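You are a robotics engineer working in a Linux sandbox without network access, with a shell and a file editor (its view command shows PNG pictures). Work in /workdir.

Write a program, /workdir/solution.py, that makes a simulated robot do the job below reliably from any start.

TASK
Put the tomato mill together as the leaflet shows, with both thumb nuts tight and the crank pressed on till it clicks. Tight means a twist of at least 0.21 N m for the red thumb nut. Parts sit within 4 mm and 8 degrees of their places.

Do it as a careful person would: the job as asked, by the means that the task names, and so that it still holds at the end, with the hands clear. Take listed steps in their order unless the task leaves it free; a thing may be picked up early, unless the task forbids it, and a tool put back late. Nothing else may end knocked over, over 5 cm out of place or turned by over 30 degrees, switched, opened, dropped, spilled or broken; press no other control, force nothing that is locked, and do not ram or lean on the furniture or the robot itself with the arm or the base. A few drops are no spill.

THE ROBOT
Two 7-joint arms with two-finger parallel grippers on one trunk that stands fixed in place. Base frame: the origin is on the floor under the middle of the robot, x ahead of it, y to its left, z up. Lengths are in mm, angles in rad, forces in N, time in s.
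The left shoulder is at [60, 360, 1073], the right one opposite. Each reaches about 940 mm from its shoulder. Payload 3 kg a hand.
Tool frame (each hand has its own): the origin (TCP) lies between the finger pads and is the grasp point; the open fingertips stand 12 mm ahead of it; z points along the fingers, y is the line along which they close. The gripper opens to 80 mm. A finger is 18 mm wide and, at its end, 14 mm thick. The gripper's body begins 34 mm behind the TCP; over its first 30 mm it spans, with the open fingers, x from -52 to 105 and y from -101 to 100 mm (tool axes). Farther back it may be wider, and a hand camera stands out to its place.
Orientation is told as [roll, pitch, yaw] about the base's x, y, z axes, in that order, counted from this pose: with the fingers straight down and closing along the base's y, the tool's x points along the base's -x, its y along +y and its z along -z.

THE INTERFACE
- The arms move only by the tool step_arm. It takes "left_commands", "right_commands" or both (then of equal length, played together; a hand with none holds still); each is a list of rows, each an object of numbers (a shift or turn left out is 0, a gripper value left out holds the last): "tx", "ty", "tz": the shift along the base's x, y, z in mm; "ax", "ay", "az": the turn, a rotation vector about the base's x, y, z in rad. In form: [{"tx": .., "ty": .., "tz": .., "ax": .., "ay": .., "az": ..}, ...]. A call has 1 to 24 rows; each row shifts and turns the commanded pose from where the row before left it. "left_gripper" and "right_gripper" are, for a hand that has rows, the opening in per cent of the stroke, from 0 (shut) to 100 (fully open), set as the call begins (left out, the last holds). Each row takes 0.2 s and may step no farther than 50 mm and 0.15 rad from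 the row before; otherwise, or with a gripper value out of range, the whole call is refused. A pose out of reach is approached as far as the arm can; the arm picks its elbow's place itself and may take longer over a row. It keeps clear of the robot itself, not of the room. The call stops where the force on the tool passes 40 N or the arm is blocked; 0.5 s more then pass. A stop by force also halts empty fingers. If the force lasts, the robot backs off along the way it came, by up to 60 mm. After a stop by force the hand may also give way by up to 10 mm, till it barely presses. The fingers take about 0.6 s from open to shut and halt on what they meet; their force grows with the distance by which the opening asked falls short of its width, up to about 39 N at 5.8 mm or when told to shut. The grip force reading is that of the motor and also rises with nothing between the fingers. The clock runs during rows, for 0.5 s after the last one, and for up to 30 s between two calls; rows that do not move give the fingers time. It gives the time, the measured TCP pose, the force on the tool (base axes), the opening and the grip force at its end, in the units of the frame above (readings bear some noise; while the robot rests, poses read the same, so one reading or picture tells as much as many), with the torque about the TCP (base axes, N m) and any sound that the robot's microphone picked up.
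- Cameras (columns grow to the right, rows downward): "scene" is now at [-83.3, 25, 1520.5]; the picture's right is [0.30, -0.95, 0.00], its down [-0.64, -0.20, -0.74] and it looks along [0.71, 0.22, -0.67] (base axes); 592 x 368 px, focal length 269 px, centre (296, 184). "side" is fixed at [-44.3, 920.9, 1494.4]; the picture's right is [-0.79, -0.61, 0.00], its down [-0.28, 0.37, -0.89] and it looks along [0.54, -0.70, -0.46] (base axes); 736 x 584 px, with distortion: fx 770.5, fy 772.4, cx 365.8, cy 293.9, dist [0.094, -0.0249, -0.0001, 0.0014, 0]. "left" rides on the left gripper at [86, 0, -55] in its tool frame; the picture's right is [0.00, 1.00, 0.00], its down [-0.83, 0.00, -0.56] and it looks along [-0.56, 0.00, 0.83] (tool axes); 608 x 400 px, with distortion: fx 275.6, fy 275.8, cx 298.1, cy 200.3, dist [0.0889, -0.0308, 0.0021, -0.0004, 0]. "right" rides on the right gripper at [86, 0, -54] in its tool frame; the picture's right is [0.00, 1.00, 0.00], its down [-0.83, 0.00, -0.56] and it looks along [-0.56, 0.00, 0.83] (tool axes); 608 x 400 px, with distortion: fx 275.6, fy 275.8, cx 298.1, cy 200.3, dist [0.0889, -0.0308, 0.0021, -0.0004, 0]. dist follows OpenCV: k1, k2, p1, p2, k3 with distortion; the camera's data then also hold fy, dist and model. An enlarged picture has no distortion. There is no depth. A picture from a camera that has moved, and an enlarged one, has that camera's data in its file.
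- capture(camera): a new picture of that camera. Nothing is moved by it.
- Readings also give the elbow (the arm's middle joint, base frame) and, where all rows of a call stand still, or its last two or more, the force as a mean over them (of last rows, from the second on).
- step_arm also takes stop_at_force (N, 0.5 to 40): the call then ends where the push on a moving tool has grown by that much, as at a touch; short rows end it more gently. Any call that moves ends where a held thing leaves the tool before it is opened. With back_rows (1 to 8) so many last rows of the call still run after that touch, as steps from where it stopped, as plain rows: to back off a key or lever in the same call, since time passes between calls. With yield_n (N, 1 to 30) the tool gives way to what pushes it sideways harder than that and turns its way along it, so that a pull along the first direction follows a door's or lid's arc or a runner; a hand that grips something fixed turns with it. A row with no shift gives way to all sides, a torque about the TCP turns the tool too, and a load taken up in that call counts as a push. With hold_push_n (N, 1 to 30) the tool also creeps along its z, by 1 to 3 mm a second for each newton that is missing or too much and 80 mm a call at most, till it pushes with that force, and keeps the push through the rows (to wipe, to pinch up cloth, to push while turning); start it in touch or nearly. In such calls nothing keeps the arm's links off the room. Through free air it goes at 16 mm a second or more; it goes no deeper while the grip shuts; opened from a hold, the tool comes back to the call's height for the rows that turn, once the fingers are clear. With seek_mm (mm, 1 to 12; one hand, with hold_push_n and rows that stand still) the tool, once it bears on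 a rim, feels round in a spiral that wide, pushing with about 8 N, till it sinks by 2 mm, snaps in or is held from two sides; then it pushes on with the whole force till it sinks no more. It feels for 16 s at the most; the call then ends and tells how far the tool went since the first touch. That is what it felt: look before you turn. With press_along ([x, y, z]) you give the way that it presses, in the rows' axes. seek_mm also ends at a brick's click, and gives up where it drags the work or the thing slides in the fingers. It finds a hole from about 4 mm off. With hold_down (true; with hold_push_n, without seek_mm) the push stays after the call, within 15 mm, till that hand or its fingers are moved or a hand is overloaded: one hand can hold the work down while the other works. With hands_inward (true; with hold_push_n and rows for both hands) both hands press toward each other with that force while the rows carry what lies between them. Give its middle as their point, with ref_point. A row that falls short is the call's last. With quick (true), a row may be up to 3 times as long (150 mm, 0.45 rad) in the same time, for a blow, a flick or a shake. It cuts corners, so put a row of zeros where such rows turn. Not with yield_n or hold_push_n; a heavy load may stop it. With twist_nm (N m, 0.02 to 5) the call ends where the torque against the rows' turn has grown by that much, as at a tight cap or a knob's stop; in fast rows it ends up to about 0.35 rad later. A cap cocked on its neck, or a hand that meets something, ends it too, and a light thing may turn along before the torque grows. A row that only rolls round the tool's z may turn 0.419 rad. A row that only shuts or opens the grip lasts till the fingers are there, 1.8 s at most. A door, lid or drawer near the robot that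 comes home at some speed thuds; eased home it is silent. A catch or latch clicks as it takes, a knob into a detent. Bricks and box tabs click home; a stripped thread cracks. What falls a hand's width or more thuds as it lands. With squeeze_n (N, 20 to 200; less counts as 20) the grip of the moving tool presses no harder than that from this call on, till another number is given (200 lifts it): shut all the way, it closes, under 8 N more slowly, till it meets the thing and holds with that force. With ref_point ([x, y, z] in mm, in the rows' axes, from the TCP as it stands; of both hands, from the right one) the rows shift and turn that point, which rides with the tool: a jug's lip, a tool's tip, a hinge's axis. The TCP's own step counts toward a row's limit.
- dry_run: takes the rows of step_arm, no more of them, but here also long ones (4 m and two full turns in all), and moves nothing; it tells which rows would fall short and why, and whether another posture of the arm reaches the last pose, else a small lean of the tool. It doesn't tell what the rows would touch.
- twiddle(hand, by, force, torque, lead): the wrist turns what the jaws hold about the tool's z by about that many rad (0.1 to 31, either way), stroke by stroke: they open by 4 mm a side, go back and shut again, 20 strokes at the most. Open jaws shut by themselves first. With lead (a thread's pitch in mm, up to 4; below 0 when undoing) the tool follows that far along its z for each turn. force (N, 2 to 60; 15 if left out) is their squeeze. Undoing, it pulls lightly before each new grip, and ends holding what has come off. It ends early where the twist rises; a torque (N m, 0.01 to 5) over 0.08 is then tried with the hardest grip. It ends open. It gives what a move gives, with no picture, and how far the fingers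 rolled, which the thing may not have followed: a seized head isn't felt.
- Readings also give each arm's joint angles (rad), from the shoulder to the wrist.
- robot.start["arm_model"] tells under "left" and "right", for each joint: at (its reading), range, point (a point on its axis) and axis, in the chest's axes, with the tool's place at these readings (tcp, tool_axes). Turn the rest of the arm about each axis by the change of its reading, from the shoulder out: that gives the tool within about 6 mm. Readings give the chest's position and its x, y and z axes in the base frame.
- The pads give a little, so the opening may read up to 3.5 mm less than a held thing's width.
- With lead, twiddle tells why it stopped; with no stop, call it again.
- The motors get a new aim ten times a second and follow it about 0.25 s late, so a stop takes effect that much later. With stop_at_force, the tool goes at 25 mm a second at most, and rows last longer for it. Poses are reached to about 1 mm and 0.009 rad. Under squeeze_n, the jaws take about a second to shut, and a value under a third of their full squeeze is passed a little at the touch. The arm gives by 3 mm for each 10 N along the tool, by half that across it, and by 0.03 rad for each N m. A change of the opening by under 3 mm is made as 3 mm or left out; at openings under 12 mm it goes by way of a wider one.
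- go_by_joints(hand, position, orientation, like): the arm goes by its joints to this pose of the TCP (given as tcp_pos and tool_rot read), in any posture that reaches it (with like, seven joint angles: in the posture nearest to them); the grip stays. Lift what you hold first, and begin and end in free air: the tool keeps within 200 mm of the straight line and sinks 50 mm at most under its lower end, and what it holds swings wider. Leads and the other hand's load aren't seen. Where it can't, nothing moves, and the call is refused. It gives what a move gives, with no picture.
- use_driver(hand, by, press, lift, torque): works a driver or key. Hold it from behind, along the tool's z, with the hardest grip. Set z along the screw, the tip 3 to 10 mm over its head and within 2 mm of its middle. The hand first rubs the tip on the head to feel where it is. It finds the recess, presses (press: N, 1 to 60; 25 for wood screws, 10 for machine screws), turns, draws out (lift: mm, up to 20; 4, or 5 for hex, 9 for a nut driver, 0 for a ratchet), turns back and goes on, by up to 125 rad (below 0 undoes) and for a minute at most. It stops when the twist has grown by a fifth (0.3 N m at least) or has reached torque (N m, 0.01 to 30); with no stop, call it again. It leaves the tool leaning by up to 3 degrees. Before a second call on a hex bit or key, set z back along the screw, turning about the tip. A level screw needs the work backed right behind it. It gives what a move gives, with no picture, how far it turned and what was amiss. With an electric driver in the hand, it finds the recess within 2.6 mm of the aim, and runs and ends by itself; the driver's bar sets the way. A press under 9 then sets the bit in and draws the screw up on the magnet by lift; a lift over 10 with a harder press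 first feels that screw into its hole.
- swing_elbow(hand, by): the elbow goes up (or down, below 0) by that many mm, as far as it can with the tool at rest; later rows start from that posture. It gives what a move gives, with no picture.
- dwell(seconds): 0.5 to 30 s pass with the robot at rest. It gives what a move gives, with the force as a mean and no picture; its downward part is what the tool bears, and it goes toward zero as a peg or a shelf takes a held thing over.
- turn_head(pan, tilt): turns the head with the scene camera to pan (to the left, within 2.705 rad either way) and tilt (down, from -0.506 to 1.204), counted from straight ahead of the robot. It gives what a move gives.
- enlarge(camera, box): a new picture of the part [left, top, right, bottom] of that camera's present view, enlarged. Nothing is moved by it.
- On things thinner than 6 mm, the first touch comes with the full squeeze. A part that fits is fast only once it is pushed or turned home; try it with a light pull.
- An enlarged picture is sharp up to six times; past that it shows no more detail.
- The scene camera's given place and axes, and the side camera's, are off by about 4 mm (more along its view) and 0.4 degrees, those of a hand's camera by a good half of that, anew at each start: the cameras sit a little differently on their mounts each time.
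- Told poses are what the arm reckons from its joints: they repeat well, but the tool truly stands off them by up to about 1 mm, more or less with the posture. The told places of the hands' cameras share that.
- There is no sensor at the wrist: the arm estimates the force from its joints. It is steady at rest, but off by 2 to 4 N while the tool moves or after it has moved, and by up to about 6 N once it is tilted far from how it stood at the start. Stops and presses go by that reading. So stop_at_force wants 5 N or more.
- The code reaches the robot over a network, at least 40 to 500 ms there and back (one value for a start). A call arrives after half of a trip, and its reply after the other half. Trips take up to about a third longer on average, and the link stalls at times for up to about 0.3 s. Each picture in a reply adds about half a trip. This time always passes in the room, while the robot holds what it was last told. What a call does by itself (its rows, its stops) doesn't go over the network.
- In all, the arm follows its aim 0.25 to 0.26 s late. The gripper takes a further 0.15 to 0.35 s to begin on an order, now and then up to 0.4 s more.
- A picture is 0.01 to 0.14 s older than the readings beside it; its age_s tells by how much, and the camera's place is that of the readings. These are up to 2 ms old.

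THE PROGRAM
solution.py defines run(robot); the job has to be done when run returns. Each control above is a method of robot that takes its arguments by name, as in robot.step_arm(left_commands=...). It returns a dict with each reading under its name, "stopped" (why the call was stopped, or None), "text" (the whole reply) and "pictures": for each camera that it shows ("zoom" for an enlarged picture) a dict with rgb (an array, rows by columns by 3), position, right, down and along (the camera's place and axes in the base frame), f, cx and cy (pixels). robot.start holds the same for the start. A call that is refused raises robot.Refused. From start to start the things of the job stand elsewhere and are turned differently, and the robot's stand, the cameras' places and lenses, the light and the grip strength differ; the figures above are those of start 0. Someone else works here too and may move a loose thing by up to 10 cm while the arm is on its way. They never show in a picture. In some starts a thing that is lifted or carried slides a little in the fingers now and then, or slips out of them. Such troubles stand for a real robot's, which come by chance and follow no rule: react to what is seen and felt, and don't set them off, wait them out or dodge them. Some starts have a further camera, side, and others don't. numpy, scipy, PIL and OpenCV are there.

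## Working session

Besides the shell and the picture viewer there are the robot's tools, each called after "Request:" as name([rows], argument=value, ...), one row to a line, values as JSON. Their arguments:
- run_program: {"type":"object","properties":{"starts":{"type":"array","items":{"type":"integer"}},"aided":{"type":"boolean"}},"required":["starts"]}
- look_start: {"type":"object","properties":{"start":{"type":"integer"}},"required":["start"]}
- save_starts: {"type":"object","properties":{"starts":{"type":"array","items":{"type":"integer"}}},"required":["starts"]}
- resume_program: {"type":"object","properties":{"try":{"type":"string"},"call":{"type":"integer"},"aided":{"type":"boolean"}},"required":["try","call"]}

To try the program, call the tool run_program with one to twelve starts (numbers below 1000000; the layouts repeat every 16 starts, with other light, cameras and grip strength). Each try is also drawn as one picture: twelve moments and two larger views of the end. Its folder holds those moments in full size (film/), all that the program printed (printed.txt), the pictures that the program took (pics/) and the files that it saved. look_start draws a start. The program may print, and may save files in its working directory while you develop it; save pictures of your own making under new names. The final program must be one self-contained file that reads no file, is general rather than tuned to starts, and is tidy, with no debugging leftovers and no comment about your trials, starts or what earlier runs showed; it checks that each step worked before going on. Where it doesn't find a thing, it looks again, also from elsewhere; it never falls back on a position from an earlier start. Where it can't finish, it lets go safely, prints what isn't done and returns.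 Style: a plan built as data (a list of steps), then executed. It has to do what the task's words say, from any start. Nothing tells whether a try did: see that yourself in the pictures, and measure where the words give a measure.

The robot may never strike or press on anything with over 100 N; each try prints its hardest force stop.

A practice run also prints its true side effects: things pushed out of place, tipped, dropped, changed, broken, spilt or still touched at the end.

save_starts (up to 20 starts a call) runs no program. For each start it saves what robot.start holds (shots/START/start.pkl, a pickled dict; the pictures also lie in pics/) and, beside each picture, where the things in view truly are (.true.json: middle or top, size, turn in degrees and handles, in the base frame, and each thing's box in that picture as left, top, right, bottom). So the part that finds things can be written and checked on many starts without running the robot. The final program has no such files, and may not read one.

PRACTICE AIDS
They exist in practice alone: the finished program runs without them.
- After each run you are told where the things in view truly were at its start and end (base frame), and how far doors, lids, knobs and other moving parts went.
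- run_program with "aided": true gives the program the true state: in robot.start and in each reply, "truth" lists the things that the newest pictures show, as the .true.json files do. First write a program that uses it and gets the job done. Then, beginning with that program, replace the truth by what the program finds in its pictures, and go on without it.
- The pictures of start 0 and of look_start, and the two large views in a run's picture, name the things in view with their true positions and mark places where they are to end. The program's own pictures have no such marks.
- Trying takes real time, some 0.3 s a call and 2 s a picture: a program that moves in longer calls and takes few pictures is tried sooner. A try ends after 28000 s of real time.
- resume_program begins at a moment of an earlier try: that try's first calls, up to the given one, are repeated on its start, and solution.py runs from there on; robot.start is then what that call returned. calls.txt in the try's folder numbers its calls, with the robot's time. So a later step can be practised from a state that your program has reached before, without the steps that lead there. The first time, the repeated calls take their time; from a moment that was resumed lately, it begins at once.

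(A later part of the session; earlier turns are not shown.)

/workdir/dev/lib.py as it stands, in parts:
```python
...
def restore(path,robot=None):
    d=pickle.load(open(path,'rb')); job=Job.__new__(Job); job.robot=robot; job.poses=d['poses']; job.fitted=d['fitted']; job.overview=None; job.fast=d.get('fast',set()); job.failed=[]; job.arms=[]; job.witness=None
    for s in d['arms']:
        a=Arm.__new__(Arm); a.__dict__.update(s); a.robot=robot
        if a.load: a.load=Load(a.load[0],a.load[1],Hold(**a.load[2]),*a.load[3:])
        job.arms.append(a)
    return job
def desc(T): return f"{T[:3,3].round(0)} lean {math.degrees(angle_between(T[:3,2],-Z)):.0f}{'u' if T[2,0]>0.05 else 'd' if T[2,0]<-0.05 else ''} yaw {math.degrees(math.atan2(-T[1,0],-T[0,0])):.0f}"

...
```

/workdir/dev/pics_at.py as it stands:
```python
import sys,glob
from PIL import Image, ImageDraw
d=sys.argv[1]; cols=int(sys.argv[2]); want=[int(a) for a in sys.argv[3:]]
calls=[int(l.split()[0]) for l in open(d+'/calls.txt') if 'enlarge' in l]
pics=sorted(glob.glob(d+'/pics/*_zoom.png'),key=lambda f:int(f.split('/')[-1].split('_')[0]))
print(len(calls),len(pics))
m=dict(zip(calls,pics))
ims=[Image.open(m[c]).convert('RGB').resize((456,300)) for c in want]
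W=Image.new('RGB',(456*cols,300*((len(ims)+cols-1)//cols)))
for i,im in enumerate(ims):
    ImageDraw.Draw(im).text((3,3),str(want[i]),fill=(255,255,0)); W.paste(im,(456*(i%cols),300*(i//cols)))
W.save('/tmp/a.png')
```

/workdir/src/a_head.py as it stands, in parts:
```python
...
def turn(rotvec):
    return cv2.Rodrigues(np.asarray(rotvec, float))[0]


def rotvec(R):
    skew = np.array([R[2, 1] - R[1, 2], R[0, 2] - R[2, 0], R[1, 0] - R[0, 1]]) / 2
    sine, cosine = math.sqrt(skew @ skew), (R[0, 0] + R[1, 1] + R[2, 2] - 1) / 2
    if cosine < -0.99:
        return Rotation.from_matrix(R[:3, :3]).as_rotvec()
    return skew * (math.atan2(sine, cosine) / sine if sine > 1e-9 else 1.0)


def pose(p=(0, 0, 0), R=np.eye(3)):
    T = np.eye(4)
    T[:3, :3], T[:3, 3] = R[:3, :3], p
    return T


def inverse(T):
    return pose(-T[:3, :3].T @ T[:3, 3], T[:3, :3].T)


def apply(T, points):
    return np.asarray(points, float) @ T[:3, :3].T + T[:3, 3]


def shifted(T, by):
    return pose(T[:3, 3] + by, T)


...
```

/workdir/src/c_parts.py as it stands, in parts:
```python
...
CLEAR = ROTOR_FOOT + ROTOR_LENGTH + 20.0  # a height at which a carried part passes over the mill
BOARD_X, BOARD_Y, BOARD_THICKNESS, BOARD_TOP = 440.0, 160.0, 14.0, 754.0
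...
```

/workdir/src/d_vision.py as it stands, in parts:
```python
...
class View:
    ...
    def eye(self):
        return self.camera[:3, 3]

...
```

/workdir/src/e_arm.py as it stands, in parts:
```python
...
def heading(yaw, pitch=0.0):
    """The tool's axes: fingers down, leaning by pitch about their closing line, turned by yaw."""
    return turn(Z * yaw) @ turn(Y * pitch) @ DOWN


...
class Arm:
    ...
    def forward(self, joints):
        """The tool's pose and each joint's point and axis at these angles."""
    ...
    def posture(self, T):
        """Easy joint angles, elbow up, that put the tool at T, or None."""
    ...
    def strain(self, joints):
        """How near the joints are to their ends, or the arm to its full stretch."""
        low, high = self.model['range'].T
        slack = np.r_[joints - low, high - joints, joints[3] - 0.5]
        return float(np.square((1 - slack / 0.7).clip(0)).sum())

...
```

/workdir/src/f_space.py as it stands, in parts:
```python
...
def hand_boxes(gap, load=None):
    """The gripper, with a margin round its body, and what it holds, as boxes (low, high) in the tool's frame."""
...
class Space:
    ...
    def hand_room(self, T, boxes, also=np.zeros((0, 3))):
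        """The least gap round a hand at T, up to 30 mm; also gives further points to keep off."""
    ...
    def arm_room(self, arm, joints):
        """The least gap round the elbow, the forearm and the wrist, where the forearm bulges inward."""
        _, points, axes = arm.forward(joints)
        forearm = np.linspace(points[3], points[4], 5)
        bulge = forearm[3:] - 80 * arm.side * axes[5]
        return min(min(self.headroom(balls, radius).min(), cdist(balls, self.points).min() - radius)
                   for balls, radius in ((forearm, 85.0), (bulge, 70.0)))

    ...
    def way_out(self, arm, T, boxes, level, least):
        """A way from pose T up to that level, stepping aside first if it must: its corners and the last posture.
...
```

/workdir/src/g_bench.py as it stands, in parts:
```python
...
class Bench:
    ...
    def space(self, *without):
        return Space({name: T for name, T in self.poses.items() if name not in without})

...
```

Request:
run_program(starts=[416,424,425,426,427,428,429,430])

```text
start 416: the program ran to its end; ended at 3539 s after 2571 calls; force stops 4, the hardest at 41 N; side effects: mill crank was dropped, not set down; mill bar was dropped, not set down; mill rotor was dropped, not set down; mill disc was dropped, not set down; picture: runs/061_start416/film.png
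truly, at the start (base frame, mm): tomato mill bowl middle [692.0, -2.0, 829.0], turned -90.0 degrees; sieve disc middle [608.0, 222.0, 763.0], turned 97.0 degrees; mill rotor middle [853.0, 273.0, 796.0], turned 167.0 degrees; short spring middle [843.0, 354.0, 771.0], turned -109.0 degrees; cross bar middle [788.0, -301.0, 764.0], turned -90.0 degrees; bearing bush middle [675.0, 396.0, 761.0], turned -55.0 degrees; red thumb nut middle [667.0, -287.0, 762.0], turned -138.0 degrees; red thumb nut middle [683.0, -175.0, 762.0], turned -3.0 degrees; mill crank middle [599.0, -264.0, 767.0], turned 93.0 degrees; grey prep board middle [686.0, -2.0, 754.0], turned -90.0 degrees
truly, at the end (base frame, mm): tomato mill bowl middle [647.0, 115.0, 829.0], turned -97.0 degrees; sieve disc middle [677.0, 110.0, 825.0], turned 44.0 degrees; mill rotor middle [677.0, 109.0, 871.0], turned -102.0 degrees; short spring middle [676.0, 108.0, 871.0], turned -173.0 degrees; cross bar middle [677.0, 111.0, 891.0], turned -98.0 degrees; bearing bush middle [677.0, 110.0, 896.0], turned -22.0 degrees; red thumb nut middle [662.0, 2.0, 908.0], turned 97.0 degrees; red thumb nut middle [691.0, 220.0, 908.0], turned -95.0 degrees; mill crank middle [625.0, -218.0, 796.0], turned 59.0 degrees; grey prep board middle [686.0, -2.0, 754.0], turned -90.0 degrees
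disc: the disc has slipped out
disc: the disc has slipped out
rotor: the rotor has slipped out
rotor: the bowl is not where it was
spring: the spring has slipped out
bar: the bar has slipped out
bar: the bar has slipped out
bush: the bush has slipped out
bush: the bush has slipped out
second nut: the second nut has slipped out
second nut: the second nut has slipped out
crank: the crank has slipped out
crank: the crank has slipped out
crank: the crank is not where it was
crank: the right hand did not get there (stopped in row 6 (right hand): the force on the tool passed its limit at 40 N (the readings are from after the stop); the commanded pose is now the measured one)
crank: the crank is nowhere to be seen
GAVE UP lost crank

start 424: the program ran to its end; ended at 2162 s after 1641 calls; force stops 0; side effects: mill rotor was dropped, not set down; mill crank was dropped, not set down; mill bar was dropped, not set down; mill disc was dropped, not set down; picture: runs/061_start424/film.png
truly, at the start (base frame, mm): tomato mill bowl middle [545.0, 42.0, 829.0], turned -90.0 degrees; sieve disc middle [385.0, 275.0, 763.0], turned -27.0 degrees; mill rotor middle [694.0, 261.0, 798.0], turned 76.0 degrees; short spring middle [687.0, 369.0, 771.0], turned -14.0 degrees; cross bar middle [641.0, -257.0, 764.0], turned -90.0 degrees; bearing bush middle [390.0, 378.0, 761.0], turned 9.0 degrees; red thumb nut middle [451.0, -296.0, 762.0], turned -15.0 degrees; red thumb nut middle [531.0, -266.0, 762.0], turned -34.0 degrees; mill crank middle [430.0, -221.0, 767.0], turned -55.0 degrees
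truly, at the end (base frame, mm): tomato mill bowl middle [536.0, 42.0, 829.0], turned -91.0 degrees; sieve disc middle [564.0, 43.0, 825.0], turned -85.0 degrees; mill rotor middle [565.0, 40.0, 872.0], turned -93.0 degrees; short spring middle [564.0, 41.0, 872.0], turned -83.0 degrees; cross bar middle [564.0, 42.0, 891.0], turned -91.0 degrees; bearing bush middle [565.0, 41.0, 897.0], turned -23.0 degrees; red thumb nut middle [566.0, 152.0, 908.0], turned 151.0 degrees; red thumb nut middle [563.0, -68.0, 908.0], turned 133.0 degrees; mill crank middle [565.0, 6.0, 927.0], turned -92.0 degrees
disc: the disc has slipped out
disc: the disc has slipped out
rotor: the rotor has slipped out
rotor: the bowl is not where it was
spring: the spring has slipped out
bar: the bar has slipped out
bar: the fingers did not get the bar
bar: the bar has slipped out
first nut: the first nut has slipped out
second nut: the second nut has slipped out
crank: the crank has slipped out
The mill is put together.
end cpu 261 MB 260

start 425: the program ran to its end; ended at 659 s after 490 calls; force stops 0; side effects: none; picture: runs/061_start425/film.png
truly, at the start (base frame, mm): tomato mill bowl middle [525.0, 47.0, 829.0], turned 175.0 degrees; sieve disc middle [491.0, 307.0, 763.0], turned -168.0 degrees; mill rotor middle [697.0, 414.0, 802.0], turned -23.0 degrees; short spring middle [498.0, 411.0, 771.0], turned -64.0 degrees; cross bar middle [677.0, -271.0, 764.0], turned -90.0 degrees; bearing bush middle [688.0, 286.0, 761.0], turned -59.0 degrees; red thumb nut middle [529.0, -339.0, 762.0], turned -102.0 degrees; red thumb nut middle [468.0, -296.0, 762.0], turned 129.0 degrees; mill crank middle [536.0, -194.0, 767.0], turned -36.0 degrees
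truly, at the end (base frame, mm): tomato mill bowl middle [525.0, 47.0, 829.0], turned 175.0 degrees; sieve disc middle [561.0, 212.0, 763.0], turned 50.0 degrees; mill rotor middle [697.0, 414.0, 802.0], turned -23.0 degrees; short spring middle [498.0, 411.0, 771.0], turned -64.0 degrees; cross bar middle [677.0, -271.0, 764.0], turned -90.0 degrees; bearing bush middle [688.0, 286.0, 761.0], turned -59.0 degrees; red thumb nut middle [529.0, -339.0, 762.0], turned -102.0 degrees; red thumb nut middle [468.0, -296.0, 762.0], turned 129.0 degrees; mill crank middle [536.0, -194.0, 767.0], turned -36.0 degrees; grey prep board middle [579.0, 30.0, 754.0], turned -90.0 degrees
disc: the disc has slipped out
disc: the disc has slipped out
disc: the fingers did not get the disc
disc: the fingers did not get the disc
disc: the fingers did not get the disc
disc: the fingers did not get the disc
GAVE UP lost disc

start 426: the program ran to its end; ended at 2180 s after 1375 calls; force stops 0; side effects: none; picture: runs/061_start426/film.png
truly, at the start (base frame, mm): tomato mill bowl middle [533.0, -29.0, 829.0], turned -88.0 degrees; sieve disc middle [383.0, 347.0, 763.0], turned -74.0 degrees; mill rotor middle [699.0, 269.0, 794.0], turned -125.0 degrees; short spring middle [637.0, 369.0, 771.0], turned 59.0 degrees; cross bar middle [636.0, -326.0, 764.0], turned -88.0 degrees; bearing bush middle [635.0, 133.0, 761.0], turned -177.0 degrees; red thumb nut middle [507.0, -204.0, 762.0], turned -117.0 degrees; red thumb nut middle [554.0, -405.0, 762.0], turned -101.0 degrees; mill crank middle [475.0, -324.0, 767.0], turned 43.0 degrees
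truly, at the end (base frame, mm): tomato mill bowl middle [535.0, -29.0, 829.0], turned -89.0 degrees; sieve disc middle [565.0, -29.0, 825.0], turned 57.0 degrees; mill rotor middle [565.0, -30.0, 871.0], turned -89.0 degrees; short spring middle [565.0, -30.0, 871.0], turned -168.0 degrees; cross bar middle [696.0, -168.0, 756.0], turned -126.0 degrees; bearing bush middle [605.0, 184.0, 761.0], turned 38.0 degrees; red thumb nut middle [507.0, -204.0, 762.0], turned -117.0 degrees; red thumb nut middle [554.0, -405.0, 762.0], turned -101.0 degrees; mill crank middle [475.0, -324.0, 767.0], turned 43.0 degrees; grey prep board middle [527.0, -29.0, 754.0], turned -88.0 degrees
disc: the disc has slipped out
rotor: the rotor has slipped out
spring: the spring has slipped out
spring: the spring has slipped out
bar: the bar has slipped out
bar: no hand can get at the bar
bar: no hand can get at the bar
bar: no hand can get at the bar
bar: no hand can get at the bar
GAVE UP lost bar

start 427: the program ran to its end; ended at 2035 s after 1398 calls; force stops 0; side effects: mill rotor was dropped, not set down; mill disc was dropped, not set down; picture: runs/061_start427/film.png
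truly, at the start (base frame, mm): tomato mill bowl middle [492.0, -31.0, 829.0], turned -91.0 degrees; sieve disc middle [346.0, 247.0, 763.0], turned 94.0 degrees; mill rotor middle [690.0, 355.0, 786.0], turned 85.0 degrees; short spring middle [369.0, 148.0, 771.0], turned 122.0 degrees; cross bar middle [581.0, -333.0, 764.0], turned -91.0 degrees; bearing bush middle [538.0, 385.0, 761.0], turned 175.0 degrees; red thumb nut middle [464.0, -202.0, 762.0], turned 63.0 degrees; red thumb nut middle [456.0, -295.0, 762.0], turned -14.0 degrees; mill crank middle [489.0, -404.0, 767.0], turned 155.0 degrees
truly, at the end (base frame, mm): tomato mill bowl middle [449.0, -49.0, 829.0], turned -91.0 degrees; sieve disc middle [478.0, -48.0, 825.0], turned 97.0 degrees; mill rotor middle [478.0, -51.0, 871.0], turned -92.0 degrees; short spring middle [478.0, -50.0, 872.0], turned -175.0 degrees; cross bar middle [478.0, -49.0, 891.0], turned -91.0 degrees; bearing bush middle [478.0, -50.0, 897.0], turned -91.0 degrees; red thumb nut middle [480.0, 61.0, 908.0], turned 141.0 degrees; red thumb nut middle [476.0, -159.0, 908.0], turned 159.0 degrees; mill crank middle [477.0, -84.0, 927.0], turned -91.0 degrees
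disc: the disc has slipped out
disc: the disc has slipped out
rotor: the rotor has slipped out
rotor: the rotor has slipped out
bush: the bush has slipped out
second nut: the second nut has slipped out
second nut: the second nut has slipped out
The mill is put together.
end cpu 326 MB 259

start 428: the program ran to its end; ended at 1961 s after 1344 calls; force stops 0; side effects: none; picture: runs/061_start428/film.png
truly, at the start (base frame, mm): tomato mill bowl middle [501.0, 30.0, 829.0], turned -90.0 degrees; sieve disc middle [394.0, 410.0, 763.0], turned 13.0 degrees; mill rotor middle [394.0, 275.0, 800.0], turned -108.0 degrees; short spring middle [528.0, 432.0, 771.0], turned 42.0 degrees; cross bar middle [595.0, -270.0, 764.0], turned -90.0 degrees; bearing bush middle [587.0, 199.0, 761.0], turned -36.0 degrees; red thumb nut middle [324.0, -82.0, 752.0], turned -22.0 degrees; red thumb nut middle [504.0, -334.0, 762.0], turned 8.0 degrees; mill crank middle [367.0, -275.0, 767.0], turned -177.0 degrees; leaflet middle [859.0, -230.0, 873.0], turned -101.0 degrees; grey prep board middle [495.0, 30.0, 754.0], turned -90.0 degrees
truly, at the end (base frame, mm): tomato mill bowl middle [501.0, 31.0, 829.0], turned -90.0 degrees; sieve disc middle [530.0, 31.0, 825.0], turned 29.0 degrees; mill rotor middle [529.0, 31.0, 871.0], turned -91.0 degrees; short spring middle [530.0, 31.0, 871.0], turned 126.0 degrees; cross bar middle [529.0, 31.0, 891.0], turned -90.0 degrees; bearing bush middle [530.0, 31.0, 896.0], turned -4.0 degrees; red thumb nut middle [324.0, -82.0, 752.0], turned -22.0 degrees; red thumb nut middle [530.0, 141.0, 908.0], turned -8.0 degrees; mill crank middle [367.0, -275.0, 767.0], turned -177.0 degrees; grey prep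 board middle [495.0, 30.0, 754.0], turned -90.0 degrees
disc: the disc has slipped out
rotor: the left hand did not get there (None)
rotor: the rotor has slipped out
rotor: the left hand has no free way
spring: the spring has slipped out
spring: the spring has slipped out
bar: the bar has slipped out
first nut: the first nut is not where it was
second nut: the left hand has no free way
second nut: the left hand has no free way
second nut: the left hand has no free way
second nut: the left hand has no free way
second nut: the left hand has no free way
second nut: the left hand has no free way
second nut: the left hand has no free way
second nut: the left hand has no free way
second nut: the left hand has no free way
second nut: the left hand has no free way
second nut: the left hand has no free way
second nut: the left hand has no free way
second nut: the left hand has no free way
second nut: the left hand has no free way
second nut: the left hand has no free way
second nut: the left hand has no free way
second nut: the left hand has no free way
second nut: the left hand has no free way
second nut: the left hand has no free way
second nut: the left hand has no free way
Not fitted: second nut, crank
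end cpu 475 MB 259

start 429: the program ran to its end; ended at 1847 s after 1193 calls; force stops 0; side effects: none; picture: runs/061_start429/film.png
truly, at the start (base frame, mm): tomato mill bowl middle [551.0, -20.0, 829.0], turned -90.0 degrees; sieve disc middle [399.0, 282.0, 763.0], turned 63.0 degrees; mill rotor middle [710.0, 337.0, 797.0], turned -162.0 degrees; short spring middle [584.0, 390.0, 771.0], turned -141.0 degrees; cross bar middle [645.0, -320.0, 764.0], turned -90.0 degrees; bearing bush middle [344.0, 165.0, 747.0], turned -177.0 degrees; red thumb nut middle [573.0, -210.0, 762.0], turned 135.0 degrees; red thumb nut middle [387.0, -199.0, 762.0], turned -171.0 degrees; mill crank middle [466.0, -370.0, 767.0], turned -54.0 degrees; grey prep board middle [545.0, -20.0, 754.0], turned -90.0 degrees
truly, at the end (base frame, mm): tomato mill bowl middle [551.0, -20.0, 829.0], turned -90.0 degrees; sieve disc middle [580.0, -19.0, 825.0], turned 143.0 degrees; mill rotor middle [581.0, -21.0, 872.0], turned -94.0 degrees; short spring middle [580.0, -20.0, 872.0], turned 26.0 degrees; cross bar middle [580.0, -21.0, 891.0], turned -90.0 degrees; bearing bush middle [581.0, -21.0, 896.0], turned -157.0 degrees; red thumb nut middle [580.0, -130.0, 908.0], turned 45.0 degrees; red thumb nut middle [580.0, 90.0, 908.0], turned 131.0 degrees; mill crank middle [579.0, -54.0, 927.0], turned -93.0 degrees
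disc: the disc has slipped out
disc: the disc has slipped out
bar: the bar has slipped out
bar: the bar has slipped out
first nut: the first nut has slipped out
The mill is put together.
end cpu 181 MB 260

start 430: the program ran to its end; ended at 1816 s after 1216 calls; force stops 0; side effects: none; picture: runs/061_start430/film.png
truly, at the start (base frame, mm): tomato mill bowl middle [637.0, -74.0, 829.0], turned -89.0 degrees; sieve disc middle [547.0, 149.0, 763.0], turned 3.0 degrees; mill rotor middle [682.0, 314.0, 801.0], turned -44.0 degrees; short spring middle [641.0, 83.0, 771.0], turned -139.0 degrees; cross bar middle [738.0, -372.0, 764.0], turned -89.0 degrees; bearing bush middle [506.0, 333.0, 761.0], turned 65.0 degrees; red thumb nut middle [483.0, -249.0, 762.0], turned 105.0 degrees; red thumb nut middle [663.0, -406.0, 762.0], turned 137.0 degrees; mill crank middle [667.0, -322.0, 767.0], turned 26.0 degrees
truly, at the end (base frame, mm): tomato mill bowl middle [637.0, -74.0, 829.0], turned -89.0 degrees; sieve disc middle [667.0, -74.0, 825.0], turned -71.0 degrees; mill rotor middle [667.0, -75.0, 871.0], turned -89.0 degrees; short spring middle [666.0, -75.0, 871.0], turned -61.0 degrees; cross bar middle [666.0, -74.0, 891.0], turned 91.0 degrees; bearing bush middle [667.0, -74.0, 896.0], turned 83.0 degrees; red thumb nut middle [483.0, -249.0, 762.0], turned 105.0 degrees; red thumb nut middle [664.0, -321.0, 769.0], turned -163.0 degrees; mill crank middle [668.0, -321.0, 767.0], turned 26.0 degrees; grey prep board middle [631.0, -74.0, 754.0], turned -89.0 degrees; leaflet middle [955.0, -294.0, 873.0], turned -82.0 degrees
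disc: the disc has slipped out
bar: the bar has slipped out
bar: the bar has slipped out
bush: the bush has slipped out
first nut: the first nut has slipped out
first nut: the first nut has slipped out
first nut: no hand can get at the first nut
first nut: no hand can get at the first nut
first nut: no hand can get at the first nut
first nut: no hand can get at the first nut
GAVE UP lost first nut
```

```bash
cd /workdir; awk '$1>=169 && $1<=184' runs/060_start416/all.txt | cut -c1-260; grep -n -E "INDUCED|SETBACK" runs/061_start416/log.txt | cut -c1-140 | head -8; grep -h "side effects\|dropped" runs/05[79]_*/printed.txt | head
```

```text
169 step_arm left 5 [0 0 0] {'left_gripper': 47.5} [727.0, 51.6, 1048.1] [-0.002, 0.002, -2.122] F [-1.4, -0.4, -1.2] gap 38.0 elbow [297.0, 264.1, 1276.8] None 
170 go_by_joints left 0 [0 0 0] {} [606.9, 220.9, 977.1] [0.0, 0.002, -0.784] F [-0.1, -0.5, 0.0] gap 38.0 elbow [188.1, 328.0, 1371.9] None 
171 step_arm left 4 [   0.    0. -158.] {} [607.5, 220.6, 819.1] [-0.003, 0.002, -0.785] F [-0.8, -0.3, 0.5] gap 38.0 elbow [269.1, 310.0, 1319.1] None 
174 step_arm left 5 [  1.   -0.5 -23.1] {'stop_at_force': 6.0} [608.9, 220.5, 796.0] [-0.003, 0.002, -0.785] F [0.0, -1.2, -1.1] gap 38.0 elbow [282.1, 307.0, 1306.1] None 
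175 step_arm left 1 [-0.3  0.1 -0. ] {} [607.9, 220.7, 795.9] [0.003, -0.004, -0.786] F [-0.2, -1.6, -1.3] gap 38.0 elbow [282.0, 307.0, 1306.9] None 
176 step_arm left 1 [ 0.5 -0.   0. ] {} [608.8, 220.6, 796.2] [-0.004, 0.002, -0.785] F [0.3, -1.4, -1.4] gap 38.0 elbow [283.0, 307.2, 1306.0] None 
177 step_arm left 1 [-0.3  0.1 -0.2] {} [608.9, 220.6, 796.2] [-0.002, 0.002, -0.785] F [0.3, -1.3, -1.5] gap 38.0 elbow [281.8, 306.8, 1306.0] None 
178 step_arm left 1 [-0.3  0.1 -0.2] {} [607.5, 220.6, 796.2] [0.003, -0.005, -0.786] F [0.3, -1.0, -1.3] gap 38.0 elbow [281.0, 307.3, 1307.2] None 
179 step_arm left 8 [ -0.   0. -22.] {'stop_at_force': 6.0} [607.7, 220.6, 774.2] [0.003, -0.003, -0.786] F [-1.0, -1.0, 0.2] gap 38.0 elbow [292.8, 304.0, 1294.0] None 
180 step_arm left 5 [0 0 0] {'left_gripper': 0.0} [607.7, 220.6, 774.3] [0.003, -0.003, -0.786] F [-1.0, -1.0, 0.4] gap 21.2 elbow [293.0, 303.8, 1294.9] None 
181 step_arm left 4 [ 0.  0. 30.] {} [607.5, 220.7, 804.4] [0.003, -0.003, -0.786] F [0.5, 1.1, -1.5] gap 21.2 elbow [277.0, 308.1, 1311.9] None 
182 step_arm left 5 [  0.    0.  183.4] {} [607.7, 221.1, 973.9] [0.005, -0.009, -0.785] F [0.6, 0.1, -1.2] gap 0.0 elbow [188.9, 329.1, 1372.0] stopped in row 5 (left hand): the held thing left the tool; the commanded pose is now the measured o thud
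183 step_arm left 5 [0 0 0] {'left_gripper': 37.5} [608.0, 221.2, 973.4] [0.003, -0.005, -0.786] F [0.6, -0.5, -2.6] gap 30.0 elbow [188.9, 328.9, 1371.1] None 
184 go_by_joints left 0 [0 0 0] {} [637.7, 31.9, 1046.4] [0.005, 0.0, -0.52] F [-1.2, 0.7, -1.7] gap 30.0 elbow [231.9, 273.0, 1337.1] None 
18:[179] SETBACK Setback('the disc has slipped out')
25:[259] INDUCED DROP swing disc [-218.1 -109.   211.8] tilt 0.0 yaw -92.3
27:[262] SETBACK Setback('the disc has slipped out')
50:[400] INDUCED DROP swing rotor [-276.2   86.6  228.9] tilt 36.5 yaw -102.5
52:[403] SETBACK Setback('the rotor has slipped out')
66:[498] SETBACK Setback('the bowl is not where it was')
95:[614] INDUCED DROP swing spring [-208.3  122.5  213.1] tilt 0.1 yaw 120.7
97:[617] SETBACK Setback('the spring has slipped out')
```

```bash
cd /workdir; echo == 428; grep -n -E "SETBACK|MOVE|INDUCED" runs/061_start428/log.txt | cut -c1-150 | sed -n '1,40p' | grep -v "free way" | tail -22; grep -n -B6 -m3 "free way" runs/061_start428/log.txt | cut -c1-150 | tail -24
```

```text
== 428
46:[349] MOVE rotor left c1.7 ask 25 [372. 281. 828.] lean 0 yaw -19 -> FIT [530.  30. 901.] lean 25u yaw 2 6.5s
53:[379] INDUCED DROP swing rotor [-198.2  -88.3  234.4] tilt 20.4 yaw -15.9
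55:[382] SETBACK Setback('the rotor has slipped out')
59:[439] MOVE rotor left c0.7 ask 0 [436. 217. 829.] lean 23u yaw 136 -> FIT [530.  30. 901.] lean 0 yaw 158 5.7s
71:[491] MOVE rotor left c0.3 ask 0 [452. 237. 834.] lean 2 yaw -180 -> FIT [530.  30. 901.] lean 0 yaw -22 6.2s
87:[552] MOVE spring left c0.3 ask 0 [528. 432. 792.] lean 0 yaw -150 -> FIT [530.  30. 894.] lean 0 yaw 15 0.8s
94:[584] INDUCED DROP swing spring [-278.2   34.1  212. ] tilt 0.3 yaw 144.6
96:[587] SETBACK Setback('the spring has slipped out')
105:[734] MOVE spring left c6.0 ask 90 [570. 224. 771.] lean 25u yaw 147 -> relay t91 [428. 262. 771.] lean 25u yaw -0 2.6s
111:[759] MOVE spring left c5.5 ask 45 [429. 273. 770.] lean 44u yaw 89 -> relay t10 [434. 265. 784.] lean 35d yaw -150 0.9s
116:[783] MOVE spring left c0.6 ask 0 [434. 265. 791.] lean 0 yaw -165 -> FIT [530.  30. 893.] lean 0 yaw 1 0.9s
123:[815] INDUCED DROP swing spring [-230.4  -95.5  211.1] tilt 0.3 yaw -42.3
125:[818] SETBACK Setback('the spring has slipped out')
129:[875] MOVE spring left c0.4 ask 0 [457. 207. 791.] lean 0 yaw -60 -> FIT [530.  30. 893.] lean 0 yaw -123 0.9s
145:[935] MOVE bar right c0.1 ask 0 [ 595. -270.  771.] lean 0 yaw 90 -> FIT [530.  30. 898.] lean 0 yaw 90 0.0s
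162:[992] INDUCED DROP threaded bar [  0.7  -0.7 154.3] tilt 0.2 yaw 180.0
163:[995] SETBACK Setback('the bar has slipped out')
173:[1088] MOVE bush left c0.0 ask 0 [587. 199. 773.] lean 0 yaw -120 -> FIT [530.  31. 906.] lean 0 yaw -88 0.3s
193:[1160] MOVE first nut right c0.7 ask 0 [ 504. -334.  769.] lean 0 yaw 165 -> FIT [530. 140. 916.] lean 0 yaw -23 0.8s
200:[1183] SETBACK Setback('the first nut is not where it was')
205:[1249] MOVE first nut right c1.1 ask 0 [ 420. -321.  770.] lean 0 yaw 90 -> FIT [530. 141. 914.] lean 0 yaw 75 1.0s
222:[1309] MOVE second nut left c1.4 ask 0 [320. -82. 760.] lean 35u yaw -180 -> FIT [530. -78. 916.] lean 0 yaw -93 1.3s
60-[446]   id 0.70 bowl [530.1  30.1 754.4] tilt 0.1 yaw -90.0
61-[458]    mark 0.63 n1 d [0.26 0.61 2.3 ] r [ 0.    0.01 -0.02]
62-[458]    mark 0.65 n1 d [-0.16 -0.24  0.99] r [ 0.11 -0.03 -0.  ]
63-[458]    mark 0.59 n1 d [-0.23 -0.32  1.08] r [ 0.06  0.12 -0.  ]
64-[458]    TOP disc [530.55  30.9  834.32] d [-0.22 -0.28  1.01]
65-[464]    confirm 0.84 n1 d [ 0.25  0.23 -0.07] r [ 0.07 -0.03 -0.03]
66:[472] SETBACK Setback('the left hand has no free way')
--
223-[1317]   id 0.70 bowl [530.2  30.1 754.2] tilt 0.2 yaw -90.1
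224-[1327]    mark 0.63 n1 d [-1.5   0.57  1.27] r [ 0.03  0.03 -0.01]
225-[1327]    mark 0.61 n1 d [1.65 0.26 1.55] r [ 0.06 -0.04  0.  ]
226-[1327]    mark 0.49 n1 d [-0.03  1.09  0.41] r [ 0.01  0.08 -0.01]
227-[1327]    TOP bowl [529.62 -79.27 905.27] d [-0.07  0.33 -0.33]
228-[1333]    confirm 0.81 n1 d [0.34 0.35 0.1 ] r [-0.02 -0.3   0.27]
229:[1341] SETBACK Setback('the left hand has no free way')
230-[1342]    * step_arm ['stop_at_force'] left [320.6, -81.4, 759.7] F [0.3, 3.6, 0.1] M [-0.4, 0.2, -0.31] gap 28.7 {'stopped': 'the force on the to
231-[1342]    release second nut [ 112.  -201.6   -8.6] tilt 34.6 yaw -121.4 F [0.3, 3.6, 0.1] gap 28.7
232-[1344] STEP second nut
233:[1344] SETBACK Setback('the left hand has no free way')
```

```bash
cd /workdir; awk '$1>=1333 && $1<=1346' runs/061_start428/all.txt | cut -c1-230; awk '$1>=464 && $1<=480' runs/061_start428/all.txt | cut -c1-230; ls runs/061_start428/cp_13*; python3 dev/pics_at.py runs/061_start428 2 1333
```

```text
1334 step_arm left 5 [ 13.4   0.4 -18.8] {'stop_at_force': 6.0} [308.2, -81.4, 778.5] [0.0, 0.605, -3.137] F [0.5, 2.6, 0.3] gap 46.0 elbow [178.8, 177.1, 1316.1] None 
1335 step_arm left 1 [-0.4 -0.  -0.1] {} [307.2, -81.2, 778.3] [0.0, 0.607, 3.138] F [0.0, 3.1, 1.1] gap 46.0 elbow [178.8, 177.1, 1316.1] None 
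1336 step_arm left 1 [ 0.4 -0.2  0. ] {} [307.3, -81.3, 778.4] [0.0, 0.607, -3.137] F [-0.5, 3.0, 1.0] gap 46.0 elbow [178.8, 177.1, 1316.1] None 
1337 step_arm left 1 [ 0.3 -0.1 -0. ] {} [307.4, -81.2, 778.3] [0.0, 0.597, -3.136] F [0.1, 3.2, 0.6] gap 46.0 elbow [180.1, 178.0, 1316.0] None 
1338 step_arm left 1 [ 0.2 -0.2  0. ] {} [308.5, -81.2, 778.2] [0.0, 0.606, 3.138] F [0.0, 4.5, 0.7] gap 46.0 elbow [178.9, 178.0, 1316.0] None 
1339 step_arm left 8 [ 12.5   0.  -18.1] {'stop_at_force': 6.0} [321.0, -81.4, 759.7] [0.0, 0.606, 3.138] F [-0.1, 2.3, -0.6] gap 46.0 elbow [191.1, 168.2, 1303.1] None 
1340 step_arm left 5 [0 0 0] {'left_gripper': 0.0} [321.2, -81.4, 759.5] [0.0, 0.606, 3.138] F [-0.1, 2.2, -0.7] gap 28.7 elbow [191.1, 168.1, 1302.0] None 
1341 step_arm left 4 [ 0.  0. 30.] {} [321.0, -80.9, 789.7] [0.0, 0.606, 3.138] F [1.7, 3.4, 0.1] gap 28.7 elbow [180.0, 185.0, 1321.1] None 
1342 step_arm left 13 [  0.    0.  -49.7] {'stop_at_force': 6.0} [320.6, -81.4, 759.7] [0.0, 0.606, 3.138] F [0.3, 3.6, 0.1] gap 28.7 elbow [191.0, 168.0, 1302.0] stopped in row 10 (left hand): the force on the tool changed by as 
1343 step_arm left 5 [0 0 0] {'left_gripper': 49.62500000000001} [320.6, -81.4, 759.7] [0.0, 0.606, 3.138] F [0.5, 3.6, 0.0] gap 39.7 elbow [191.0, 168.0, 1302.0] None 
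1344 step_arm left 4 [-25.6   0.1  37. ] {} [295.5, -81.1, 796.3] [0.0, 0.606, 3.137] F [1.1, 1.9, -1.0] gap 39.7 elbow [168.9, 188.1, 1329.0] None 
465 step_arm left 5 [  6.7  -6.  -21.2] {'stop_at_force': 6.0} [430.0, 222.7, 849.9] [0.002, 0.405, 2.374] F [2.0, -0.4, 0.2] gap 23.5 elbow [151.9, 308.1, 1381.9] None 
466 step_arm left 1 [-0.2  0.2 -0.3] {} [429.9, 222.7, 850.0] [0.002, 0.405, 2.374] F [1.9, -0.4, 0.2] gap 23.5 elbow [151.9, 308.1, 1381.9] None 
467 step_arm left 1 [-0.1  0.2 -0.4] {} [429.8, 223.6, 849.1] [-0.005, 0.397, 2.37] F [1.7, 0.9, 0.0] gap 23.5 elbow [152.9, 307.1, 1382.1] None 
468 step_arm left 1 [-0.  -0.6  0.4] {} [429.0, 222.8, 849.0] [0.002, 0.405, 2.373] F [2.4, 1.9, 0.6] gap 23.5 elbow [153.1, 308.2, 1382.0] None 
469 step_arm left 1 [0.6 0.1 0.4] {} [429.8, 223.1, 849.9] [0.002, 0.405, 2.373] F [2.2, 2.0, 1.0] gap 23.5 elbow [152.0, 308.2, 1381.9] None 
470 step_arm left 8 [  6.2  -6.  -20.2] {'stop_at_force': 6.0} [436.4, 217.2, 830.0] [0.002, 0.405, 2.373] F [1.8, 0.5, -0.8] gap 23.5 elbow [177.0, 295.9, 1370.9] None 
471 step_arm left 5 [0 0 0] {'left_gripper': 0.0} [436.4, 217.3, 830.1] [0.002, 0.405, 2.373] F [1.2, 0.5, -0.8] gap 7.7 elbow [177.0, 295.9, 1370.9] None 
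472 step_arm left 4 [ 0.  0. 30.] {} [436.4, 217.6, 859.6] [0.002, 0.403, 2.373] F [1.1, 1.8, -1.8] gap 7.7 elbow [146.0, 311.2, 1384.1] None 
473 step_arm left 19 [13.9 22.5  4.9] {} [449.8, 239.8, 864.6] [0.0, 0.004, 0.002] F [1.7, -0.8, -1.3] gap 7.7 elbow [143.0, 334.1, 1388.1] None 
474 step_arm left 13 [  0.5  -0.6 -30.2] {'stop_at_force': 6.0} [450.6, 239.9, 835.8] [0.0, 0.004, 0.003] F [0.7, 0.8, 1.9] gap 7.7 elbow [170.9, 324.1, 1378.0] None 
475 step_arm left 5 [0 0 0] {'left_gripper': 23.375} [450.6, 240.0, 834.7] [0.0, 0.002, 0.003] F [1.5, 0.2, 0.2] gap 18.7 elbow [170.9, 324.1, 1378.0] None 
476 step_arm left 4 [ 0.1  0.  45. ] {} [450.3, 240.2, 879.9] [0.0, 0.002, 0.003] F [0.9, 1.0, -2.0] gap 18.7 elbow [129.0, 339.0, 1391.1] None 
477 step_arm left 3 [ 0.   0.  97.8] {} [450.5, 239.7, 976.9] [0.0, 0.002, 0.003] F [-0.2, 0.0, 0.7] gap 18.7 elbow [54.1, 366.0, 1399.1] None 
478 go_by_joints left 0 [0 0 0] {} [448.7, 67.7, 1043.7] [0.0, -0.003, -0.646] F [1.2, 0.7, 0.5] gap 18.7 elbow [83.8, 336.0, 1398.0] None 
479 step_arm left 5 [0 0 0] {'left_gripper': 100.0} [448.6, 68.1, 1043.8] [-0.002, -0.003, -0.642] F [1.3, 0.9, 0.3] gap 79.9 elbow [83.8, 336.0, 1398.0] None 
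runs/061_start428/cp_1302_second_nut.pkl
runs/061_start428/cp_1344_second_nut.pkl
381 381
```

```bash
cd /workdir; awk '$1>=1326 && $1<=1332' runs/061_start428/all.txt | cut -c1-200; cat > /tmp/t3.py <<'E'
import sys; sys.path.insert(0,'/workdir/dev')
from lib import *
job=restore('/workdir/runs/061_start428/cp_1344_second_nut.pkl')
arm=job.arms[0]; space=job.space(); print(desc(arm.aim),arm.joints,arm.gap, arm.model['range'].T)
print('posture',arm.posture(arm.aim))
boxes=hand_boxes(arm.gap,arm.load)
print(space.hand_room(arm.aim,boxes))
levels = BOARD_TOP + CLEAR + boxes[:, 1, 2].max() + np.array([25, 75, 135, 0, -60])
for least in (15,6,1.5):
  for level in levels:
    up,first=space.way_out(arm,arm.aim,boxes,level,least)
    down,last=space.way_out(arm,arm.rest,boxes,level,least)
    print(least,level,up and [desc(u) for u in up],first,last)
    if first is not None and last is not None:
        P=np.linspace(first,last,20)[1:-1]
        print('   ',[round(space.hand_room(arm.forward(q)[0],boxes)) for q in P],[round(space.arm_room(arm,q)) for q in P])
for z in range(0,300,30): print(z,arm.posture(shifted(arm.aim,z*Z)),round(space.hand_room(shifted(arm.aim,z*Z),boxes)))
E
timeout 300 python3 /tmp/t3.py
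```

```text
1328 step_arm left 5 [0 0 0] {'left_gripper': 57.0} [529.9, -79.6, 937.7] [0.0, 0.0, -1.63] F [2.7, 0.4, 0.0] gap 46.0 elbow [218.9, 227.0, 1326.0] None 
1329 step_arm left 1 [ 0.   0.  39.4] {} [529.6, -79.5, 976.9] [0.0, 0.0, -1.63] F [2.1, 0.3, -1.4] gap 46.0 elbow [207.9, 236.2, 1335.9] None 
1330 go_by_joints left 0 [0 0 0] {} [294.0, -81.6, 977.1] [0.0, 0.609, 3.141] F [0.6, 2.7, 0.8] gap 46.0 elbow [79.1, 297.0, 1393.1] None 
1331 step_arm left 5 [   0.     0.  -179.8] {} [293.9, -81.6, 797.0] [0.0, 0.607, -3.135] F [0.3, 3.4, -0.2] gap 46.0 elbow [166.9, 186.9, 1328.9] None 
[295. -81. 797.] lean 35u yaw 180 [ 0.91  0.42  0.24  2.35 -1.47  0.64 -0.69] 39.7 [[-2.86 -1.73 -2.86  0.1  -2.86 -0.58 -3.65]
 [ 2.86  1.73  2.86  3.04  2.86  3.12  2.08]]
posture None
30.0
15 977.0 None None [ 0.01 -0.96 -0.01  2.55 -0.    1.56 -0.39]
15 1027.0 None None [ 0.01 -0.96 -0.01  2.55 -0.    1.56 -0.39]
15 1087.0 None None [ 0.01 -0.96 -0.01  2.55 -0.    1.56 -0.39]
15 952.0 None None [ 0.01 -0.96 -0.01  2.55 -0.    1.56 -0.39]
15 892.0 None None [ 0.01 -0.96 -0.01  2.55 -0.    1.56 -0.39]
6 977.0 None None [ 0.01 -0.96 -0.01  2.55 -0.    1.56 -0.39]
6 1027.0 None None [ 0.01 -0.96 -0.01  2.55 -0.    1.56 -0.39]
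6 1087.0 None None [ 0.01 -0.96 -0.01  2.55 -0.    1.56 -0.39]
6 952.0 None None [ 0.01 -0.96 -0.01  2.55 -0.    1.56 -0.39]
6 892.0 None None [ 0.01 -0.96 -0.01  2.55 -0.    1.56 -0.39]
1.5 977.0 None None [ 0.01 -0.96 -0.01  2.55 -0.    1.56 -0.39]
1.5 1027.0 None None [ 0.01 -0.96 -0.01  2.55 -0.    1.56 -0.39]
1.5 1087.0 None None [ 0.01 -0.96 -0.01  2.55 -0.    1.56 -0.39]
1.5 952.0 None None [ 0.01 -0.96 -0.01  2.55 -0.    1.56 -0.39]
1.5 892.0 None None [ 0.01 -0.96 -0.01  2.55 -0.    1.56 -0.39]
0 None 30
30 None 30
60 None 30
90 None 30
120 None 30
150 None 30
180 None 30
210 None 30
240 None 30
270 None 30
```

```bash
cd /workdir; cat > /tmp/t4.py <<'E'
import sys; sys.path.insert(0,'/workdir/dev')
from lib import *
job=restore('/workdir/runs/061_start428/cp_1344_second_nut.pkl')
def post2(self,T):
        wrist = apply(T, (0, 0, -207))
        if np.linalg.norm(wrist - self.shoulder) > 803:
            return None
        low, high = self.model['range'].T + np.array([[0.1], [-0.1]])
        low[3], high[3] = 0.62, high[3] + 0.07
        middle, free = (low[6] + high[6]) / 2, np.array([1, 1, 0.15, 1, 1, 1, 1.0])
        q, worst = np.array([0, 0.3, 0, 2.0, 0, 0.9, 0]), math.inf
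        R=(inverse(self.forward(q)[0])@T)
        q[6]=SG*math.atan2(R[1,0]-R[0,1],R[0,0]+R[1,1])
        for count in range(30):
            now, points, axes = self.forward(q)
            miss = np.concatenate([(T[:3, 3] - now[:3, 3]) / 400, rotvec(T[:3, :3] @ now[:3, :3].T)])
            before, worst = worst, np.abs(miss).max()
            if worst < 0.002:
                return q if low[6] <= q[6] <= high[6] and abs(q[2]) < 0.7 else None
            if count > 8 and worst > 0.97 * before:
                break
            jac = np.vstack([np.cross(axes, now[:3, 3] - points).T / 400, axes.T])
            step = free * (jac.T @ np.linalg.solve(jac * free @ jac.T + 0.002 * np.eye(6), miss))
            q = q + step * min(1.0, 0.6 / np.abs(step).max())
            q[:6] = q[:6].clip(low[:6], high[:6])
            q[6] = (q[6] - middle + math.pi) % (2 * math.pi) + middle - math.pi
        return None
rng=np.random.default_rng(0)
for arm in job.arms:
    T,p,ax=arm.forward(np.array([0, 0.3, 0, 2.0, 0, 0.9, 0])); SG=np.sign(ax[6]@T[:3,2]); print(arm.name,desc(T),SG)
    res=[]
    for k in range(1500):
        P=np.array([rng.uniform(300,800),arm.side*rng.uniform(-100,430),rng.uniform(760,1050)])
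        a=rng.uniform(0,6.28); lean=rng.choice([0,rng.uniform(0,0.9)])
        yaw=rng.uniform(-np.pi,np.pi)
        T=pose(P,turn(lean*np.array([np.cos(a),np.sin(a),0]))@heading(yaw))
        q1,q2=arm.posture(T),post2(arm,T)
        res.append((q1 is not None,q2 is not None,np.abs(q1-q2).max() if q1 is not None and q2 is not None else 0,yaw,(arm.strain(q1)-arm.strain(q2)) if q1 is not None and q2 is not None else 0))
    r=np.array(res,float); print('old',r[:,0].mean(),'new',r[:,1].mean(),'old only',((r[:,0]>0)&(r[:,1]==0)).mean(),'new only',((r[:,0]==0)&(r[:,1]>0)).mean(),'dq',np.percentile(r[:,2],[50,75,90,99]),'dstrain',np.percentile(r[:,4],[1,10,50,90,99]))
    print(np.histogram(np.degrees(r[(r[:,0]==0)&(r[:,1]>0),3]),12,(-180,180))[0],np.histogram(np.degrees(r[(r[:,0]>0)&(r[:,1]==0),3]),12,(-180,180))[0])
arm=job.arms[0]; SG=np.sign(arm.forward(np.zeros(7))[2][6]@arm.forward(np.zeros(7))[0][:3,2])
for z in range(0,300,60): print(z,post2(arm,shifted(arm.aim,z*Z)))
E
timeout 300 python3 /tmp/t4.py
```

```text
left [649. 360. 944.] lean 3u yaw 0 -1.0
old 0.806 new 0.8066666666666666 old only 0.010666666666666666 new only 0.011333333333333334 dq [0.02 0.06 0.11 0.38] dstrain [-0.07 -0.    0.    0.    0.09]
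[2 0 0 0 1 0 0 1 0 4 6 3] [3 3 1 1 0 0 0 2 2 2 2 0]
right [ 649. -360.  944.] lean 3u yaw 0 1.0
old 0.8153333333333334 new 0.818 old only 0.008 new only 0.010666666666666666 dq [0.02 0.06 0.11 0.45] dstrain [-0.09 -0.    0.    0.    0.08]
[4 5 1 1 1 1 0 0 0 1 1 1] [1 2 2 0 0 0 1 0 0 1 2 3]
0 None
60 [ 0.62  0.28  0.55  2.41 -1.35  0.71 -0.84]
120 [ 0.72  0.1   0.46  2.45 -1.12  0.67 -1.05]
180 [ 0.79 -0.06  0.41  2.46 -0.9   0.7  -1.25]
240 [ 0.84 -0.18  0.37  2.44 -0.74  0.78 -1.42]
```

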